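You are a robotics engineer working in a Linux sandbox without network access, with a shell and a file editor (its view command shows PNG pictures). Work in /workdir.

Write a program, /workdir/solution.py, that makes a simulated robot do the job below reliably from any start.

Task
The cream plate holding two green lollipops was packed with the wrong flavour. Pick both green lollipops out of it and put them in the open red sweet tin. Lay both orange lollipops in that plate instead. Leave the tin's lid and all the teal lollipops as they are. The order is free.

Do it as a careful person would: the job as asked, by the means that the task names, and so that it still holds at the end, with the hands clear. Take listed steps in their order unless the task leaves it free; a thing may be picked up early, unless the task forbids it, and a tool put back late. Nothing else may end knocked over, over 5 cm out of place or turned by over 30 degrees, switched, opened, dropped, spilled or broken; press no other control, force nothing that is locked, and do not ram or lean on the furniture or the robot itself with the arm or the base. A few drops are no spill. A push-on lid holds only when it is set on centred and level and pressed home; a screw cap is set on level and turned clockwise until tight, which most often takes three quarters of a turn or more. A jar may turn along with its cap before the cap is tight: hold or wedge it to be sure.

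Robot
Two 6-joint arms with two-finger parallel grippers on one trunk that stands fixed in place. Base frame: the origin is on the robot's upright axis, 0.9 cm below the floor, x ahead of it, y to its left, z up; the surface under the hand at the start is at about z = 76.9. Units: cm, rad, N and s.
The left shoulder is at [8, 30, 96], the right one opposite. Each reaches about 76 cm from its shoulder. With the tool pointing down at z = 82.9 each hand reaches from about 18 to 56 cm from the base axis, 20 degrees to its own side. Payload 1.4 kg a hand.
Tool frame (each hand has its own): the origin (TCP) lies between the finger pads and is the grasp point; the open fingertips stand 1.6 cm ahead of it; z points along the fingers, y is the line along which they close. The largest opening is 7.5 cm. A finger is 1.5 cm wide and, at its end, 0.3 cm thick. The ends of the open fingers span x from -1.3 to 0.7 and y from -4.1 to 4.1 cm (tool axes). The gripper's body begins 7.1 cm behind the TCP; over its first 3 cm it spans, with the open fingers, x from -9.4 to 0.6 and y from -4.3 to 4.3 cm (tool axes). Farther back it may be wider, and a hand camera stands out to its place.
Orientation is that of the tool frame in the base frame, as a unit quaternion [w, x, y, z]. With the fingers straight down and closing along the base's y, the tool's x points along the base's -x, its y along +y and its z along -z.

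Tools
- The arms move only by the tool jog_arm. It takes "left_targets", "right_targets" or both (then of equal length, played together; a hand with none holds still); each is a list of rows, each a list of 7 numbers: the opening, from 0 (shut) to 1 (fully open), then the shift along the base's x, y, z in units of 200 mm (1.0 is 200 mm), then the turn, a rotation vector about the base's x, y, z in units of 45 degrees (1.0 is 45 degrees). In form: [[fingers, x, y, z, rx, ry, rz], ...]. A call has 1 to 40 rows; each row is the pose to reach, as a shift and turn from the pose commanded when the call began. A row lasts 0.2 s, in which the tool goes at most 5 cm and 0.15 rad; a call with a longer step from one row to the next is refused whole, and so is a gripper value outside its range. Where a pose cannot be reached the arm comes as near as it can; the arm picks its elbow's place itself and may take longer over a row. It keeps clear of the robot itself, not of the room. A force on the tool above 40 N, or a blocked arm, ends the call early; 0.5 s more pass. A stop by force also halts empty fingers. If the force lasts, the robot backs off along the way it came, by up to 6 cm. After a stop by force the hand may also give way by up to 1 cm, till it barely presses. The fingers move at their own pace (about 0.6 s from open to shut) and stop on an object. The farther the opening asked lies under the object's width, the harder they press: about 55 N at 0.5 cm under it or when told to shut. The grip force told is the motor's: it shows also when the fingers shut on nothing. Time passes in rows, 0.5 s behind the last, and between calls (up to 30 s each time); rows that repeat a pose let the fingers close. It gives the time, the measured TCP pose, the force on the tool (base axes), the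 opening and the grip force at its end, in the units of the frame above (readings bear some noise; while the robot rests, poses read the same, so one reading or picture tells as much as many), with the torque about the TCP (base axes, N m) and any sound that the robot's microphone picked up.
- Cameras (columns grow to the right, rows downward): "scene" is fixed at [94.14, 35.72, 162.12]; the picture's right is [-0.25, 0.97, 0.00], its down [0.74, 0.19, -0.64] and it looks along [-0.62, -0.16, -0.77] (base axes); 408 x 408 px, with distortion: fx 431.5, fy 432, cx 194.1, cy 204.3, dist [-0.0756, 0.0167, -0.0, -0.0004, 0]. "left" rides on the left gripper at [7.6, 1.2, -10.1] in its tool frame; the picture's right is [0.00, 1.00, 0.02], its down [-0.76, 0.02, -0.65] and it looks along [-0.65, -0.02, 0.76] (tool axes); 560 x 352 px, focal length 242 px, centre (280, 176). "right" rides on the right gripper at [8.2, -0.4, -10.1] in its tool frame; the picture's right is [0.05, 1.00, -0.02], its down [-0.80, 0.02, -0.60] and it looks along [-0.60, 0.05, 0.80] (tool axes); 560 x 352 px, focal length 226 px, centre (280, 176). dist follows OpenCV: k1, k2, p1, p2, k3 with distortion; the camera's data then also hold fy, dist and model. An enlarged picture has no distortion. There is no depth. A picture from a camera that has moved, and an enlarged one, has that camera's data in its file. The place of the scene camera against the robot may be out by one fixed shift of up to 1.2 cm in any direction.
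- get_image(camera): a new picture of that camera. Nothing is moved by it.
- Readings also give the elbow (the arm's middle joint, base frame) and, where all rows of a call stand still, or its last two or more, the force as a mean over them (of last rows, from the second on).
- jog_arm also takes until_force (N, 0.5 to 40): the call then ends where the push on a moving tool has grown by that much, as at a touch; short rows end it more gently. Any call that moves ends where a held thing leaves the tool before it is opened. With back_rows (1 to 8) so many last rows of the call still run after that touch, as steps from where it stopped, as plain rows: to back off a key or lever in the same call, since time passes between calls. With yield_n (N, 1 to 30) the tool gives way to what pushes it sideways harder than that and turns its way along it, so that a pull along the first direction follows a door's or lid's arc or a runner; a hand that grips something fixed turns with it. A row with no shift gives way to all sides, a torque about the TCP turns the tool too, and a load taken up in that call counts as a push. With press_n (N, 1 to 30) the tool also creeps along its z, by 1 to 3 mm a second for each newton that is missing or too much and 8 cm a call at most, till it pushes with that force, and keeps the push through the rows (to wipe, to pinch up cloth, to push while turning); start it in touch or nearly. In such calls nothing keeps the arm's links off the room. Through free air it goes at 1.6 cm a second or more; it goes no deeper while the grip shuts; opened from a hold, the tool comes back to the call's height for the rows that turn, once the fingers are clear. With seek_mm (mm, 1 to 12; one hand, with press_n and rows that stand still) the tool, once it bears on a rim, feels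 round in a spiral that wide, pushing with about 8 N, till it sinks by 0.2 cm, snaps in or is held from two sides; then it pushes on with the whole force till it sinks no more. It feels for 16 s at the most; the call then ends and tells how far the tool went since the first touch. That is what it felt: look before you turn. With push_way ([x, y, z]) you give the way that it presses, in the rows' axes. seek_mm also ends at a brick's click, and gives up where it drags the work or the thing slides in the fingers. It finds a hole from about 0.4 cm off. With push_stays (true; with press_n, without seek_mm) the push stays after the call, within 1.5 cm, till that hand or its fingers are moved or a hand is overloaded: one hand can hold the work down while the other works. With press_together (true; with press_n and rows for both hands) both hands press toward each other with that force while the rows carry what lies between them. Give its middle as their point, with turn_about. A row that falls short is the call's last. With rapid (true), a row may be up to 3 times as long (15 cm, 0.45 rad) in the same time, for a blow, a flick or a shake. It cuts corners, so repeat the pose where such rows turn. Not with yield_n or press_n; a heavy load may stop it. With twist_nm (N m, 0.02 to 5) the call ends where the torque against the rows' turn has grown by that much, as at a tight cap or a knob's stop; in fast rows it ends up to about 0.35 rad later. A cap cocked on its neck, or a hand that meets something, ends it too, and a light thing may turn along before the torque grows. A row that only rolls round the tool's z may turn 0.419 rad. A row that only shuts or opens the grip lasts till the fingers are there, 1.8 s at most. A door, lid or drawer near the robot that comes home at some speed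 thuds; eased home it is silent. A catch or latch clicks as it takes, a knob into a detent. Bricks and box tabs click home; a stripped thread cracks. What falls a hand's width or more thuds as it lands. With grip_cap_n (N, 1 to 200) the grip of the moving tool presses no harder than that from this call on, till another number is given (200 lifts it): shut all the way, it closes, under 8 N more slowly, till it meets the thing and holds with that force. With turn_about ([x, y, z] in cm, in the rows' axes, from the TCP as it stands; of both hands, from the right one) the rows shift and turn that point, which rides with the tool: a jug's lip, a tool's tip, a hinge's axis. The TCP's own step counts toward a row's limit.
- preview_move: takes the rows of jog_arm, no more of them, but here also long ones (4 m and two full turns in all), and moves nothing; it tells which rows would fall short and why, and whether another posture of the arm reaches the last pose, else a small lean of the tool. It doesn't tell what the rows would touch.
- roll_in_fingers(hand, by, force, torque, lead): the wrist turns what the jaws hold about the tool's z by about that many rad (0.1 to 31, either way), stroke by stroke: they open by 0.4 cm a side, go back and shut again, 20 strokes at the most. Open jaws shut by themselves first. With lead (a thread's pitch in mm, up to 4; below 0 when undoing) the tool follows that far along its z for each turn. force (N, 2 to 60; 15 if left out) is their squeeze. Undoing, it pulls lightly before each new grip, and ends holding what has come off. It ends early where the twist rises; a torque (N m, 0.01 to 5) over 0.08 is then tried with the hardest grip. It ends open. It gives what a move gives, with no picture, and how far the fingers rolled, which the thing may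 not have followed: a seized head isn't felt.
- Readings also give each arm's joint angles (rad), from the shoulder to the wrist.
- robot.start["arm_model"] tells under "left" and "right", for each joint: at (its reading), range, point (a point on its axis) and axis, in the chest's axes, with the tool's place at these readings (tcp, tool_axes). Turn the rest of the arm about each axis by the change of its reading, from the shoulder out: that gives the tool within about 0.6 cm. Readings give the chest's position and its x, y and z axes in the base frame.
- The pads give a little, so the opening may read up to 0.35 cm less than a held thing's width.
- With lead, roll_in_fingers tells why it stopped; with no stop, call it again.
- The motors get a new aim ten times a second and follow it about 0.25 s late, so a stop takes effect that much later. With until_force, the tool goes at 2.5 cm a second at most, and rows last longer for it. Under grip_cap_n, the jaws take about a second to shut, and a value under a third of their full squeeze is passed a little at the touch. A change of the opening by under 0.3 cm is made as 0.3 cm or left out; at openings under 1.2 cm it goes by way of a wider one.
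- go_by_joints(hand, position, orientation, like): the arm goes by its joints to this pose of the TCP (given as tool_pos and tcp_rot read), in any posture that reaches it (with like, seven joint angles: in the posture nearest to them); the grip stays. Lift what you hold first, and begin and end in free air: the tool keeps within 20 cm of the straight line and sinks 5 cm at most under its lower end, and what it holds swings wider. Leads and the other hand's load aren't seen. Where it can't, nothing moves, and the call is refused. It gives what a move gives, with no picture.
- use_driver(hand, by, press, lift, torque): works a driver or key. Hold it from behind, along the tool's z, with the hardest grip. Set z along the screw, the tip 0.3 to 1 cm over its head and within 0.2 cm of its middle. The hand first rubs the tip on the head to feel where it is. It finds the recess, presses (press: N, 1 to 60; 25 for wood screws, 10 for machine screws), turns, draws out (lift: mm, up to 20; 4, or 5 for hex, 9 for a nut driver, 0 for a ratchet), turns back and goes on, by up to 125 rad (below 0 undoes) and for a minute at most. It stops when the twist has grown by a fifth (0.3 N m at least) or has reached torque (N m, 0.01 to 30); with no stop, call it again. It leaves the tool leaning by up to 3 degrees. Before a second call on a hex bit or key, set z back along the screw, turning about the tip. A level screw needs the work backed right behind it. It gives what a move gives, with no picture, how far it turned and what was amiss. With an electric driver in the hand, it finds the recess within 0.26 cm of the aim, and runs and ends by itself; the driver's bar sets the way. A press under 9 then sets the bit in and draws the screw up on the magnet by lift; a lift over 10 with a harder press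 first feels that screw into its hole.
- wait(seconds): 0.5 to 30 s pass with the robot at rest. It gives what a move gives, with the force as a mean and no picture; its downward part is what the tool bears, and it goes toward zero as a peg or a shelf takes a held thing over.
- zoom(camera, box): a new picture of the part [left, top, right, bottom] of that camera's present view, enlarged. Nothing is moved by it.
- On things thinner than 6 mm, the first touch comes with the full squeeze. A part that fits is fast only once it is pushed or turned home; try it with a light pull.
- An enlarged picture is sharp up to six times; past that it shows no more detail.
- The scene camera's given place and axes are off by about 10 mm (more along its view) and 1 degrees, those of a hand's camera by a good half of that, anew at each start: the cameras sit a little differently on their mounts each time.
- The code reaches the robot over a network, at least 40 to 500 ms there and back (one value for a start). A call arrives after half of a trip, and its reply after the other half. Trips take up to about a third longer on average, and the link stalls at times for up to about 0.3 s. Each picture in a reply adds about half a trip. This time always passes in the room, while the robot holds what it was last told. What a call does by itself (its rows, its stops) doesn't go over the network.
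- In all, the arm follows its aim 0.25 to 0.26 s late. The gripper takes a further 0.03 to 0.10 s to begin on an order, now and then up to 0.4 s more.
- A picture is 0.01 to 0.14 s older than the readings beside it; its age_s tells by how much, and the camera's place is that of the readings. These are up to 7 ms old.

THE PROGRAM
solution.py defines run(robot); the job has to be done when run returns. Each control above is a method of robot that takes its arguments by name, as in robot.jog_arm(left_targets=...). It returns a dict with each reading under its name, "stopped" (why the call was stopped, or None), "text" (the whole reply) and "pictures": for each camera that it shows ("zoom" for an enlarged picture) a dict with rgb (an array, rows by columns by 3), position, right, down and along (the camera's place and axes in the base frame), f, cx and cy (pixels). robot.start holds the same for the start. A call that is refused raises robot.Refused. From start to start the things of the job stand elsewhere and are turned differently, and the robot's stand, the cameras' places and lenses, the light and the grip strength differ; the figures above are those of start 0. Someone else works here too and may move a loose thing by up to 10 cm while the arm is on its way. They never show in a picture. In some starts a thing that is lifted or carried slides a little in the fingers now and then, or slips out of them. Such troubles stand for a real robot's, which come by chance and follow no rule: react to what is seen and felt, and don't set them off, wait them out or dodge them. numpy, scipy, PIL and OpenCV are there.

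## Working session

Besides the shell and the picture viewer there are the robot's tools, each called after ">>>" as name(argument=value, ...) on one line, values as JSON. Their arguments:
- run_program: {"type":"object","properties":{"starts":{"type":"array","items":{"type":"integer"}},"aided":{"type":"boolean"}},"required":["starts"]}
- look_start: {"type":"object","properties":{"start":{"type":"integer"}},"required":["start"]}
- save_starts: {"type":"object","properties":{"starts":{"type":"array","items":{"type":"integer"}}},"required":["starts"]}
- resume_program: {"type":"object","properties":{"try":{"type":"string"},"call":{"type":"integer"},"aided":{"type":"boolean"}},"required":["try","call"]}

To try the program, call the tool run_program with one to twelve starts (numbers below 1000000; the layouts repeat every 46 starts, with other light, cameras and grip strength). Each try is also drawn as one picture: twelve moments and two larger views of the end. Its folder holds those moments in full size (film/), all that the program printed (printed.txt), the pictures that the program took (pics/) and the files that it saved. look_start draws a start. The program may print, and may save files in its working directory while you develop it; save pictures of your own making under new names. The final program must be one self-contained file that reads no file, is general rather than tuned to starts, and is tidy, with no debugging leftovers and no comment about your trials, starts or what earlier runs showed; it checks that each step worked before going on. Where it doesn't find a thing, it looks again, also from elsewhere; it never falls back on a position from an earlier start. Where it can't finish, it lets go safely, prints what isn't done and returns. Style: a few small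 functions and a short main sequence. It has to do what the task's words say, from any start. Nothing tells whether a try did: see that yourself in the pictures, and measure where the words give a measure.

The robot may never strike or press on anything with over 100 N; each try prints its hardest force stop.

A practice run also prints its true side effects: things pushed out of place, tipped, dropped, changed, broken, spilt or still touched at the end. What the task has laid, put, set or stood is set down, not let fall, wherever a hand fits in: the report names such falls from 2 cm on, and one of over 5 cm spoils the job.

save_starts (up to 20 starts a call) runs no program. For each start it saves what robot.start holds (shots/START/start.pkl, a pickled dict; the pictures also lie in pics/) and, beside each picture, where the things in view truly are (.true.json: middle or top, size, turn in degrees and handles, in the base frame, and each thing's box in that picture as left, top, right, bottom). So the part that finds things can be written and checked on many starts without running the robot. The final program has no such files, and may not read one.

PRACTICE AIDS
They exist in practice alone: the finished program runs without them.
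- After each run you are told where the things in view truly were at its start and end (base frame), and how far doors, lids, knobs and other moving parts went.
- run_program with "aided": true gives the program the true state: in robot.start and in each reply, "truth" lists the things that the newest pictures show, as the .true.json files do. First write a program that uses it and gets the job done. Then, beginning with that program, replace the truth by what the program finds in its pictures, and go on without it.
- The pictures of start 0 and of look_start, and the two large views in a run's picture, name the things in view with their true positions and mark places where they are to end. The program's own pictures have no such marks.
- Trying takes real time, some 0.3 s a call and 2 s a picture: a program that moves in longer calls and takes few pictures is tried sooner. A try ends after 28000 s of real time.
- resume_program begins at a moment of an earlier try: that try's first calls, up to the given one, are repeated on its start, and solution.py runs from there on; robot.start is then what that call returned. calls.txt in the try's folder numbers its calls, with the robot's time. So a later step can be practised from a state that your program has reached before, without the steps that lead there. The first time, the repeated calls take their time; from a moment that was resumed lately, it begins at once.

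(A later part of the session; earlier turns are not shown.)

>>> run_program(starts=[200,201,202,203,204,205,206,207,208,209,210,211])

```text
start 200: the program ran to its end; ended at 453 s after 293 calls; force stops 0; side effects: none; picture: runs/042_start200/film.png
truly, at the start (base frame, cm): lollipop middle [48.2, -7.9, 77.5], turned 7.0 degrees; tin top [47.1, 10.4, 76.9], turned -95.0 degrees; lollipop middle [48.9, -13.1, 77.6], turned 8.0 degrees; lollipop middle [37.9, -39.1, 76.9], turned 93.0 degrees; plate middle [47.1, -10.7, 78.2], turned -83.0 degrees; lollipop middle [54.5, -35.4, 76.9], turned -37.0 degrees; sweet tin middle [47.1, 10.4, 80.5], turned -95.0 degrees; lollipop middle [47.3, 11.7, 80.5], turned 135.0 degrees; lollipop middle [47.2, 8.9, 79.7], turned -140.0 degrees; lid middle [72.4, 18.8, 78.7], turned -153.0 degrees; lollipop gift pack middle [29.7, -73.4, 82.5], turned 8.0 degrees; lollipop gift pack middle [29.9, -74.1, 90.5], turned 13.0 degrees; lollipop gift pack middle [29.8, -73.8, 86.5], turned -162.0 degrees
truly, at the end (base frame, cm): lollipop middle [46.6, 10.5, 81.3], turned 172.0 degrees; tin top [47.1, 10.4, 76.9], turned -95.0 degrees; lollipop middle [47.2, 11.0, 82.1], turned 163.0 degrees; lollipop middle [48.9, -9.0, 77.5], turned 138.0 degrees; plate middle [47.1, -10.7, 78.2], turned -84.0 degrees; lollipop middle [47.1, -14.1, 77.5], turned 0.0 degrees; lollipop gift pack middle [29.9, -74.1, 90.5], turned 13.0 degrees; sweet tin middle [47.1, 10.4, 80.5], turned -95.0 degrees; lollipop middle [47.3, 11.7, 80.5], turned 135.0 degrees; lollipop gift pack middle [29.8, -73.8, 86.5], turned -162.0 degrees; lollipop middle [47.2, 8.9, 79.7], turned -140.0 degrees; lollipop middle [46.9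, 11.1, 78.9], turned 155.0 degrees; lollipop gift pack middle [29.7, -73.4, 82.5], turned 8.0 degrees; lollipop middle [46.9, 9.6, 78.1], turned -160.0 degrees; lollipop middle [46.7, 10.4, 77.3], turned 175.0 degrees; lollipop gift pack middle [29.7, -73.3, 78.5], turned -162.0 degrees
Done.

start 201: the program ran to its end; ended at 237 s after 204 calls; force stops 0; side effects: none; picture: runs/042_start201/film.png
truly, at the start (base frame, cm): lollipop middle [53.7, 0.6, 77.0], turned -179.0 degrees; lollipop middle [53.6, 5.8, 77.0], turned -178.0 degrees; lollipop middle [48.1, -15.8, 76.3], turned 60.0 degrees; plate middle [55.2, 3.2, 77.6], turned 91.0 degrees; lollipop middle [58.1, -31.4, 76.3], turned -139.0 degrees; sweet tin middle [56.7, 25.6, 79.9], turned -92.0 degrees; lollipop middle [56.9, 26.9, 79.9], turned 138.0 degrees; lollipop middle [56.9, 24.2, 79.1], turned -137.0 degrees
truly, at the end (base frame, cm): lollipop middle [55.4, 26.1, 80.7], turned -176.0 degrees; tin top [56.7, 25.6, 76.3], turned -92.0 degrees; lollipop middle [56.3, 25.9, 81.5], turned -176.0 degrees; lollipop middle [52.3, -0.1, 77.1], turned 139.0 degrees; plate middle [55.2, 2.4, 77.6], turned 93.0 degrees; lollipop middle [57.5, 1.6, 76.9], turned -86.0 degrees; lollipop gift pack middle [40.8, -65.4, 89.9], turned -6.0 degrees; lollipop gift pack middle [40.8, -65.1, 85.9], turned 179.0 degrees; lollipop gift pack middle [40.8, -64.7, 81.9], turned -11.0 degrees; lollipop gift pack middle [40.8, -64.7, 77.9], turned 179.0 degrees; sweet tin middle [56.7, 25.6, 79.9], turned -92.0 degrees; lollipop middle [56.4, 27.0, 79.9], turned 139.0 degrees; lollipop middle [57.0, 24.2, 79.1], turned -136.0 degrees; lollipop middle [56.6, 26.3, 78.3], turned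 158.0 degrees; lollipop middle [56.6, 24.8, 77.5], turned -157.0 degrees; lollipop middle [56.4, 25.6, 76.7], turned 178.0 degrees
Done.

start 202: the program ran to its end; ended at 348 s after 257 calls; force stops 0; side effects: none; picture: runs/042_start202/film.png
truly, at the start (base frame, cm): lollipop middle [53.0, -7.8, 76.6], turned -89.0 degrees; tin top [47.2, 18.2, 76.0], turned -88.0 degrees; lollipop middle [47.8, -7.9, 76.6], turned -88.0 degrees; lollipop middle [43.6, -30.5, 76.0], turned 139.0 degrees; plate middle [50.4, -6.3, 77.3], turned -179.0 degrees; lollipop middle [56.7, -29.6, 76.0], turned -37.0 degrees; lollipop middle [47.3, 19.5, 79.6], turned 142.0 degrees; sweet tin middle [47.2, 18.2, 79.6], turned -88.0 degrees; lollipop middle [47.6, 16.7, 78.8], turned -133.0 degrees; lollipop middle [47.0, 18.9, 78.0], turned 162.0 degrees; lollipop middle [47.1, 17.3, 77.2], turned -153.0 degrees; lollipop middle [46.9, 18.2, 76.4], turned -178.0 degrees
truly, at the end (base frame, cm): lollipop middle [45.9, 17.9, 80.3], turned 169.0 degrees; lollipop middle [46.2, 17.2, 81.1], turned -169.0 degrees; lollipop middle [52.3, -8.8, 76.6], turned -114.0 degrees; plate middle [50.1, -6.6, 77.3], turned -179.0 degrees; lollipop middle [47.0, -8.0, 76.7], turned -74.0 degrees; lollipop gift pack middle [41.0, -60.3, 89.6], turned 40.0 degrees; lollipop gift pack middle [40.8, -60.1, 85.6], turned -135.0 degrees; lollipop gift pack middle [40.5, -59.8, 81.6], turned 35.0 degrees; sweet tin middle [47.2, 18.2, 79.6], turned -88.0 degrees; lollipop middle [47.2, 19.5, 79.6], turned 141.0 degrees; lollipop gift pack middle [40.5, -59.7, 77.6], turned -135.0 degrees; lollipop middle [47.4, 16.7, 78.8], turned -134.0 degrees; lollipop middle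 [47.0, 18.9, 78.0], turned 162.0 degrees; lollipop middle [47.1, 17.3, 77.2], turned -153.0 degrees; lollipop middle [46.9, 18.2, 76.4], turned -178.0 degrees
Done.

start 203: the program ran to its end; ended at 353 s after 302 calls; force stops 0; side effects: none; picture: runs/042_start203/film.png
truly, at the start (base frame, cm): lollipop middle [52.9, 14.3, 77.3], turned 3.0 degrees; lollipop middle [53.2, 9.1, 77.3], turned 4.0 degrees; lollipop middle [42.6, -11.0, 76.7], turned -153.0 degrees; plate middle [51.5, 11.6, 78.0], turned -86.0 degrees; lollipop middle [56.7, -15.2, 76.7], turned 2.0 degrees; sweet tin middle [52.8, 35.5, 80.3], turned -96.0 degrees; lollipop middle [53.0, 36.8, 80.3], turned 134.0 degrees; lollipop gift pack middle [65.3, -65.8, 90.3], turned -1.0 degrees; lollipop gift pack middle [64.5, -66.1, 82.3], turned 164.0 degrees; lollipop gift pack middle [65.3, -66.0, 86.3], turned -176.0 degrees
truly, at the end (base frame, cm): lollipop middle [52.7, 35.8, 81.8], turned 173.0 degrees; tin top [52.8, 35.5, 76.7], turned -96.0 degrees; lollipop middle [52.5, 35.7, 81.0], turned 173.0 degrees; lollipop middle [53.7, 11.0, 77.2], turned -81.0 degrees; plate middle [51.6, 11.5, 78.0], turned -86.0 degrees; lollipop middle [49.5, 9.2, 77.4], turned -42.0 degrees; lollipop gift pack middle [34.1, -68.9, 90.3], turned -50.0 degrees; sweet tin middle [52.8, 35.5, 80.3], turned -96.0 degrees; lollipop gift pack middle [34.3, -68.7, 86.3], turned 135.0 degrees; lollipop gift pack middle [34.6, -68.3, 82.3], turned -55.0 degrees; lollipop gift pack middle [34.6, -68.3, 78.3], turned 135.0 degrees
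Done.

start 204: the program ran to its end; ended at 235 s after 218 calls; force stops 0; side effects: none; picture: runs/042_start204/film.png
truly, at the start (base frame, cm): lollipop middle [58.4, -4.2, 77.1], turned 169.0 degrees; tin top [49.8, 23.2, 76.4], turned -89.0 degrees; lollipop middle [59.4, 0.9, 77.1], turned 170.0 degrees; lollipop middle [43.9, -24.1, 76.4], turned -123.0 degrees; plate middle [60.4, -1.9, 77.7], turned 80.0 degrees; lollipop middle [60.5, -19.4, 76.4], turned -3.0 degrees; sweet tin middle [49.8, 23.2, 80.0], turned -89.0 degrees; lollipop middle [50.0, 24.5, 80.0], turned 141.0 degrees; lollipop middle [50.1, 21.8, 79.2], turned -134.0 degrees; lollipop middle [49.6, 23.9, 78.4], turned 161.0 degrees; lollipop middle [49.7, 22.4, 77.6], turned -154.0 degrees; lollipop middle [49.5, 23.2, 76.8], turned -179.0 degrees
truly, at the end (base frame, cm): lollipop middle [49.5, 23.0, 81.6], turned -171.0 degrees; tin top [49.8, 23.2, 76.4], turned -89.0 degrees; lollipop middle [49.7, 23.0, 80.8], turned -171.0 degrees; lollipop middle [57.8, -3.3, 77.1], turned -53.0 degrees; plate middle [60.3, -1.4, 77.7], turned 82.0 degrees; lollipop middle [62.6, 0.1, 77.1], turned -54.0 degrees; lollipop gift pack middle [44.8, -59.6, 90.0], turned -1.0 degrees; lollipop gift pack middle [44.8, -59.3, 86.0], turned -176.0 degrees; lollipop gift pack middle [44.8, -58.8, 82.0], turned -6.0 degrees; sweet tin middle [49.8, 23.2, 80.0], turned -89.0 degrees; lollipop middle [49.7, 24.6, 80.0], turned 141.0 degrees; lollipop middle [50.0, 21.8, 79.2], turned -134.0 degrees; lollipop middle [49.6, 23.9, 78.4], turned 161.0 degrees; lollipop gift pack middle [44.8, -58.8, 78.0], turned -176.0 degrees; lollipop middle [49.7, 22.3, 77.6], turned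 -154.0 degrees; lollipop middle [49.5, 23.2, 76.8], turned -179.0 degrees
Done.

start 205: the program ran to its end; ended at 251 s after 209 calls; force stops 0; side effects: none; picture: runs/042_start205/film.png
truly, at the start (base frame, cm): lollipop middle [43.9, 18.4, 76.6], turned 165.0 degrees; tin top [41.9, 45.6, 76.0], turned -84.0 degrees; lollipop middle [46.3, 23.4, 76.5], turned 160.0 degrees; lollipop middle [41.8, 1.4, 76.0], turned 49.0 degrees; plate middle [46.0, 20.5, 77.3], turned 76.0 degrees; lollipop middle [60.0, 1.9, 76.0], turned 43.0 degrees; lollipop gift pack middle [44.0, -54.5, 89.6], turned -23.0 degrees; lollipop gift pack middle [44.1, -54.2, 85.6], turned 162.0 degrees; lollipop gift pack middle [44.2, -53.8, 81.6], turned -28.0 degrees; lollipop gift pack middle [44.2, -53.8, 77.6], turned 162.0 degrees; lollipop middle [41.9, 46.9, 79.6], turned 146.0 degrees; sweet tin middle [41.9, 45.6, 79.6], turned -84.0 degrees; lollipop middle [42.3, 44.1, 78.8], turned -129.0 degrees; lollipop middle [41.6, 46.2, 78.0], turned 166.0 degrees; lollipop middle [41.8, 44.7, 77.2], turned -149.0 degrees; lollipop middle [41.5, 45.5, 76.4], turned -174.0 degrees
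truly, at the end (base frame, cm): lollipop middle [41.7, 45.4, 81.1], turned -167.0 degrees; lollipop middle [46.4, 22.9, 76.5], turned 155.0 degrees; plate middle [46.1, 20.8, 77.3], turned 75.0 degrees; lollipop middle [46.0, 18.3, 76.5], turned 7.0 degrees; lollipop gift pack middle [44.0, -54.5, 89.6], turned -23.0 degrees; sweet tin middle [41.9, 45.6, 79.6], turned -84.0 degrees; lollipop middle [41.9, 46.9, 79.5], turned 146.0 degrees; lollipop gift pack middle [44.1, -54.2, 85.6], turned 162.0 degrees; lollipop middle [42.3, 44.1, 78.7], turned -129.0 degrees; lollipop gift pack middle [44.2, -53.8, 81.6], turned -28.0 degrees; lollipop gift pack middle [44.2, -53.8, 77.6], turned 162.0 degrees
Done.

start 206: the program ran to its end; ended at 466 s after 310 calls; force stops 0; side effects: none; picture: runs/042_start206/film.png
truly, at the start (base frame, cm): lollipop middle [50.3, 22.5, 76.8], turned 22.0 degrees; tin top [49.2, 42.4, 76.1], turned -88.0 degrees; lollipop middle [52.7, 17.3, 76.8], turned 16.0 degrees; lollipop middle [44.4, -1.7, 76.1], turned -6.0 degrees; plate middle [50.5, 19.5, 77.4], turned -75.0 degrees; lollipop middle [63.9, -3.1, 76.1], turned -147.0 degrees; sweet tin middle [49.2, 42.4, 79.7], turned -88.0 degrees; lollipop middle [49.3, 43.7, 79.7], turned 142.0 degrees; lollipop gift pack middle [48.6, -64.0, 81.7], turned -8.0 degrees; lollipop middle [49.5, 40.9, 78.9], turned -133.0 degrees; lollipop middle [48.9, 43.1, 78.1], turned 162.0 degrees; lollipop gift pack middle [48.6, -64.0, 77.7], turned -178.0 degrees; lollipop middle [49.1, 41.5, 77.3], turned -153.0 degrees; lollipop middle [48.8, 42.4, 76.5], turned -178.0 degrees
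truly, at the end (base frame, cm): lollipop middle [48.6, 42.6, 81.3], turned -169.0 degrees; lollipop middle [48.5, 42.5, 80.5], turned -169.0 degrees; lollipop middle [51.3, 15.2, 76.9], turned 8.0 degrees; plate middle [51.2, 18.2, 77.4], turned -80.0 degrees; lollipop middle [48.8, 18.3, 76.9], turned -133.0 degrees; sweet tin middle [49.2, 42.4, 79.7], turned -88.0 degrees; lollipop middle [49.2, 43.7, 79.7], turned 142.0 degrees; lollipop middle [49.5, 41.0, 78.9], turned -133.0 degrees; lollipop gift pack middle [48.6, -64.7, 89.7], turned -3.0 degrees; lollipop gift pack middle [48.6, -64.4, 85.7], turned -178.0 degrees; lollipop gift pack middle [48.6, -64.0, 81.7], turned -8.0 degrees; lollipop gift pack middle [48.6, -64.0, 77.7], turned -178.0 degrees
Done.

start 207: the program ran to its end; ended at 364 s after 321 calls; force stops 0; side effects: none; picture: runs/042_start207/film.png
truly, at the start (base frame, cm): lollipop middle [50.8, -17.1, 76.2], turned -3.0 degrees; lollipop middle [50.6, -22.3, 76.2], turned -2.0 degrees; lollipop middle [42.8, -49.3, 75.5], turned -75.0 degrees; plate middle [49.2, -19.7, 76.8], turned -93.0 degrees; lollipop middle [53.4, -36.2, 75.5], turned -165.0 degrees; sweet tin middle [50.5, 4.3, 79.1], turned -96.0 degrees; lollipop middle [50.8, 5.6, 79.1], turned 134.0 degrees; lollipop middle [50.6, 2.8, 78.3], turned -141.0 degrees; lollipop middle [50.4, 5.0, 77.5], turned 154.0 degrees
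truly, at the end (base frame, cm): lollipop middle [50.5, 4.4, 80.7], turned -179.0 degrees; lollipop middle [50.1, 4.5, 79.9], turned -178.0 degrees; lollipop middle [47.1, -19.3, 76.4], turned 42.0 degrees; plate middle [49.2, -20.6, 76.8], turned -96.0 degrees; lollipop middle [52.3, -20.9, 76.2], turned 85.0 degrees; lollipop gift pack middle [32.9, -75.5, 89.1], turned -3.0 degrees; lollipop gift pack middle [32.9, -75.2, 85.1], turned -178.0 degrees; lollipop gift pack middle [32.9, -74.8, 81.1], turned -8.0 degrees
Done.

start 208: the program ran to its end; ended at 255 s after 217 calls; force stops 0; side effects: none; picture: runs/042_start208/film.png
truly, at the start (base frame, cm): lollipop middle [44.5, 12.1, 77.7], turned 106.0 degrees; tin top [49.1, 36.2, 77.1], turned -83.0 degrees; lollipop middle [49.2, 14.2, 77.8], turned 115.0 degrees; lollipop middle [42.6, -10.9, 77.1], turned -140.0 degrees; plate middle [47.5, 11.8, 78.4], turned 25.0 degrees; lollipop middle [57.4, -14.5, 77.1], turned -73.0 degrees; sweet tin middle [49.1, 36.2, 80.7], turned -83.0 degrees; lollipop middle [49.1, 37.6, 80.7], turned 147.0 degrees; lollipop middle [49.6, 34.8, 79.9], turned -128.0 degrees; lollipop middle [48.8, 36.9, 79.1], turned 167.0 degrees; lollipop middle [49.1, 35.3, 78.3], turned -148.0 degrees; lollipop middle [48.8, 36.2, 77.5], turned -173.0 degrees; lollipop gift pack middle [45.8, -56.4, 82.7], turned -2.0 degrees; lollipop gift pack middle [45.9, -57.1, 90.7], turned 3.0 degrees; lollipop gift pack middle [45.9, -56.8, 86.7], turned -172.0 degrees; lollipop gift pack middle [45.8, -56.3, 78.7], turned -172.0 degrees
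truly, at the end (base frame, cm): lollipop middle [48.7, 36.3, 81.5], turned 171.0 degrees; lollipop middle [48.7, 36.3, 82.3], turned 171.0 degrees; lollipop middle [45.6, 14.1, 77.9], turned 47.0 degrees; plate middle [48.8, 12.4, 78.4], turned 20.0 degrees; lollipop middle [51.3, 11.1, 77.8], turned -77.0 degrees; lollipop gift pack middle [45.9, -57.1, 90.7], turned 3.0 degrees; sweet tin middle [49.1, 36.2, 80.7], turned -83.0 degrees; lollipop gift pack middle [45.9, -56.8, 86.7], turned -172.0 degrees; lollipop middle [49.1, 37.5, 80.7], turned 147.0 degrees; lollipop middle [49.6, 34.8, 79.9], turned -128.0 degrees; lollipop gift pack middle [45.8, -56.4, 82.7], turned -2.0 degrees; lollipop middle [49.1, 35.3, 78.3], turned -148.0 degrees; lollipop gift pack middle [45.8, -56.3, 78.7], turned -172.0 degrees
Done.

start 209: the program ran to its end; ended at 375 s after 313 calls; force stops 0; side effects: none; picture: runs/042_start209/film.png
truly, at the start (base frame, cm): lollipop middle [56.7, 8.3, 77.8], turned -8.0 degrees; tin top [50.8, 30.5, 77.2], turned -92.0 degrees; lollipop middle [55.9, 3.1, 77.8], turned -7.0 degrees; lollipop middle [41.0, -15.4, 77.2], turned 75.0 degrees; plate middle [54.8, 5.9, 78.5], turned -98.0 degrees; lollipop middle [58.3, -22.5, 77.2], turned -126.0 degrees; sweet tin middle [50.8, 30.5, 80.8], turned -92.0 degrees; lollipop middle [51.0, 31.8, 80.8], turned 138.0 degrees; lollipop middle [51.0, 29.1, 80.0], turned -137.0 degrees; lollipop middle [50.6, 31.2, 79.2], turned 158.0 degrees; lollipop middle [50.6, 29.7, 78.4], turned -157.0 degrees; lollipop middle [50.5, 30.5, 77.6], turned 178.0 degrees; lid middle [67.5, 40.0, 79.0], turned -95.0 degrees; lollipop gift pack middle [36.9, -68.1, 82.8],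 turned 40.0 degrees; lollipop gift pack middle [36.9, -68.0, 78.8], turned -130.0 degrees
truly, at the end (base frame, cm): lollipop middle [50.6, 30.6, 82.3], turned 174.0 degrees; lollipop middle [50.3, 30.5, 81.5], turned 173.0 degrees; lollipop middle [57.0, 6.5, 77.7], turned 102.0 degrees; plate middle [54.9, 5.1, 78.5], turned -101.0 degrees; lollipop middle [51.8, 4.3, 77.8], turned -93.0 degrees; sweet tin middle [50.8, 30.5, 80.8], turned -92.0 degrees; lollipop middle [51.0, 31.8, 80.7], turned 138.0 degrees; lollipop middle [51.0, 29.1, 79.9], turned -137.0 degrees; lollipop gift pack middle [37.5, -68.5, 90.8], turned 45.0 degrees; lollipop gift pack middle [37.2, -68.3, 86.8], turned -130.0 degrees; lollipop gift pack middle [36.9, -68.1, 82.8], turned 40.0 degrees; lollipop gift pack middle [36.9, -68.0, 78.8], turned -130.0 degrees
Done.

start 210: the program ran to its end; ended at 369 s after 255 calls; force stops 0; side effects: none; picture: runs/042_start210/film.png
truly, at the start (base frame, cm): lollipop middle [55.3, -3.4, 77.1], turned -108.0 degrees; lollipop middle [50.4, -1.8, 77.1], turned -107.0 degrees; lollipop middle [46.1, -27.2, 76.4], turned 119.0 degrees; plate middle [53.3, -1.2, 77.7], turned 162.0 degrees; lollipop middle [71.8, -24.0, 76.4], turned -88.0 degrees; sweet tin middle [56.5, 21.3, 80.0], turned -93.0 degrees; lollipop middle [56.8, 22.6, 80.0], turned 137.0 degrees; lollipop middle [56.7, 19.8, 79.2], turned -138.0 degrees
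truly, at the end (base frame, cm): lollipop middle [56.3, 21.4, 81.6], turned 170.0 degrees; tin top [56.5, 21.3, 76.4], turned -93.0 degrees; lollipop middle [56.5, 21.5, 80.8], turned 178.0 degrees; lollipop middle [50.9, -3.1, 77.1], turned -73.0 degrees; plate middle [54.1, -1.3, 77.7], turned 164.0 degrees; lollipop middle [56.1, -1.3, 76.9], turned -75.0 degrees; lollipop gift pack middle [39.1, -68.1, 90.0], turned 16.0 degrees; lollipop gift pack middle [39.0, -67.8, 86.0], turned -159.0 degrees; lollipop gift pack middle [38.9, -67.4, 82.0], turned 11.0 degrees; lollipop gift pack middle [38.9, -67.3, 78.0], turned -159.0 degrees; sweet tin middle [56.5, 21.3, 80.0], turned -93.0 degrees; lollipop middle [56.8, 22.9, 80.0], turned 138.0 degrees; lollipop middle [57.0, 19.7, 79.2], turned -137.0 degrees; lollipop middle [56.5, 22.0, 78.4], turned 157.0 degrees; lollipop middle [56.4, 20.4, 77.6], turned -158.0 degrees; lollipop middle [56.2, 21.3, 76.8], turned 177.0 degrees
Done.

start 211: the program ran to its end; ended at 303 s after 255 calls; force stops 0; side effects: none; picture: runs/042_start211/film.png
truly, at the start (base frame, cm): lollipop middle [51.3, 24.1, 76.6], turned -166.0 degrees; tin top [39.9, 47.5, 75.9], turned -85.0 degrees; lollipop middle [50.1, 29.1, 76.5], turned -165.0 degrees; lollipop middle [38.2, 2.1, 75.9], turned -82.0 degrees; plate middle [52.2, 27.0, 77.2], turned 104.0 degrees; lollipop middle [56.4, -2.0, 75.9], turned -28.0 degrees; lollipop gift pack middle [44.9, -60.2, 81.5], turned -5.0 degrees; lollipop gift pack middle [45.0, -60.9, 89.5], turned 0.0 degrees; lollipop gift pack middle [45.0, -60.6, 85.5], turned -175.0 degrees; lollipop gift pack middle [44.9, -60.2, 77.5], turned -175.0 degrees; lollipop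 middle [40.0, 48.8, 79.5], turned 145.0 degrees; sweet tin middle [39.9, 47.5, 79.5], turned -85.0 degrees; lollipop middle [40.3, 46.0, 78.7], turned -130.0 degrees; lollipop middle [39.7, 48.1, 77.9], turned 165.0 degrees; lollipop middle [39.9, 46.6, 77.1], turned -150.0 degrees; lollipop middle [39.6, 47.4, 76.3], turned -175.0 degrees
truly, at the end (base frame, cm): lollipop middle [39.6, 47.9, 81.1], turned 160.0 degrees; lollipop middle [39.8, 48.0, 80.3], turned 161.0 degrees; lollipop middle [49.4, 28.7, 76.6], turned 46.0 degrees; plate middle [52.1, 26.6, 77.2], turned 106.0 degrees; lollipop middle [54.3, 27.0, 76.4], turned 77.0 degrees; sweet tin middle [39.9, 47.5, 79.5], turned -85.0 degrees; lollipop gift pack middle [45.0, -60.9, 89.5], turned 0.0 degrees; lollipop gift pack middle [45.0, -60.6, 85.5], turned -175.0 degrees; lollipop gift pack middle [44.9, -60.2, 81.5], turned -5.0 degrees; lollipop gift pack middle [44.9, -60.2, 77.5], turned -175.0 degrees
Done.
```

```bash
cd /workdir && ls runs/042_start205/film; cat > dev/ends.py <<'P'
import sys,glob,cv2,numpy as np
L=[]
for d in sorted(glob.glob(f'/workdir/runs/{sys.argv[1]}_start*')):
    im=cv2.imread(sorted(glob.glob(d+'/pics/*_scene.png'))[-1])[70:300]
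    im=cv2.resize(im,None,fx=1.25,fy=1.25,interpolation=cv2.INTER_CUBIC); cv2.putText(im,d.split('start')[-1],(4,18),0,0.6,(0,255,255),2); L.append(im)
while len(L)%3: L.append(0*L[0])
cv2.imwrite('/workdir/dev/ends.png',np.vstack([np.hstack(L[i:i+3]) for i in range(0,len(L),3)]))
P
python3 dev/ends.py 042; cp solution.py dev/final_042.py
```

```text
00_0s.png
01_20s.png
02_44s.png
03_61s.png
04_77s.png
05_97s.png
06_112s.png
07_138s.png
08_165s.png
09_194s.png
10_226s.png
11_251s.png
```

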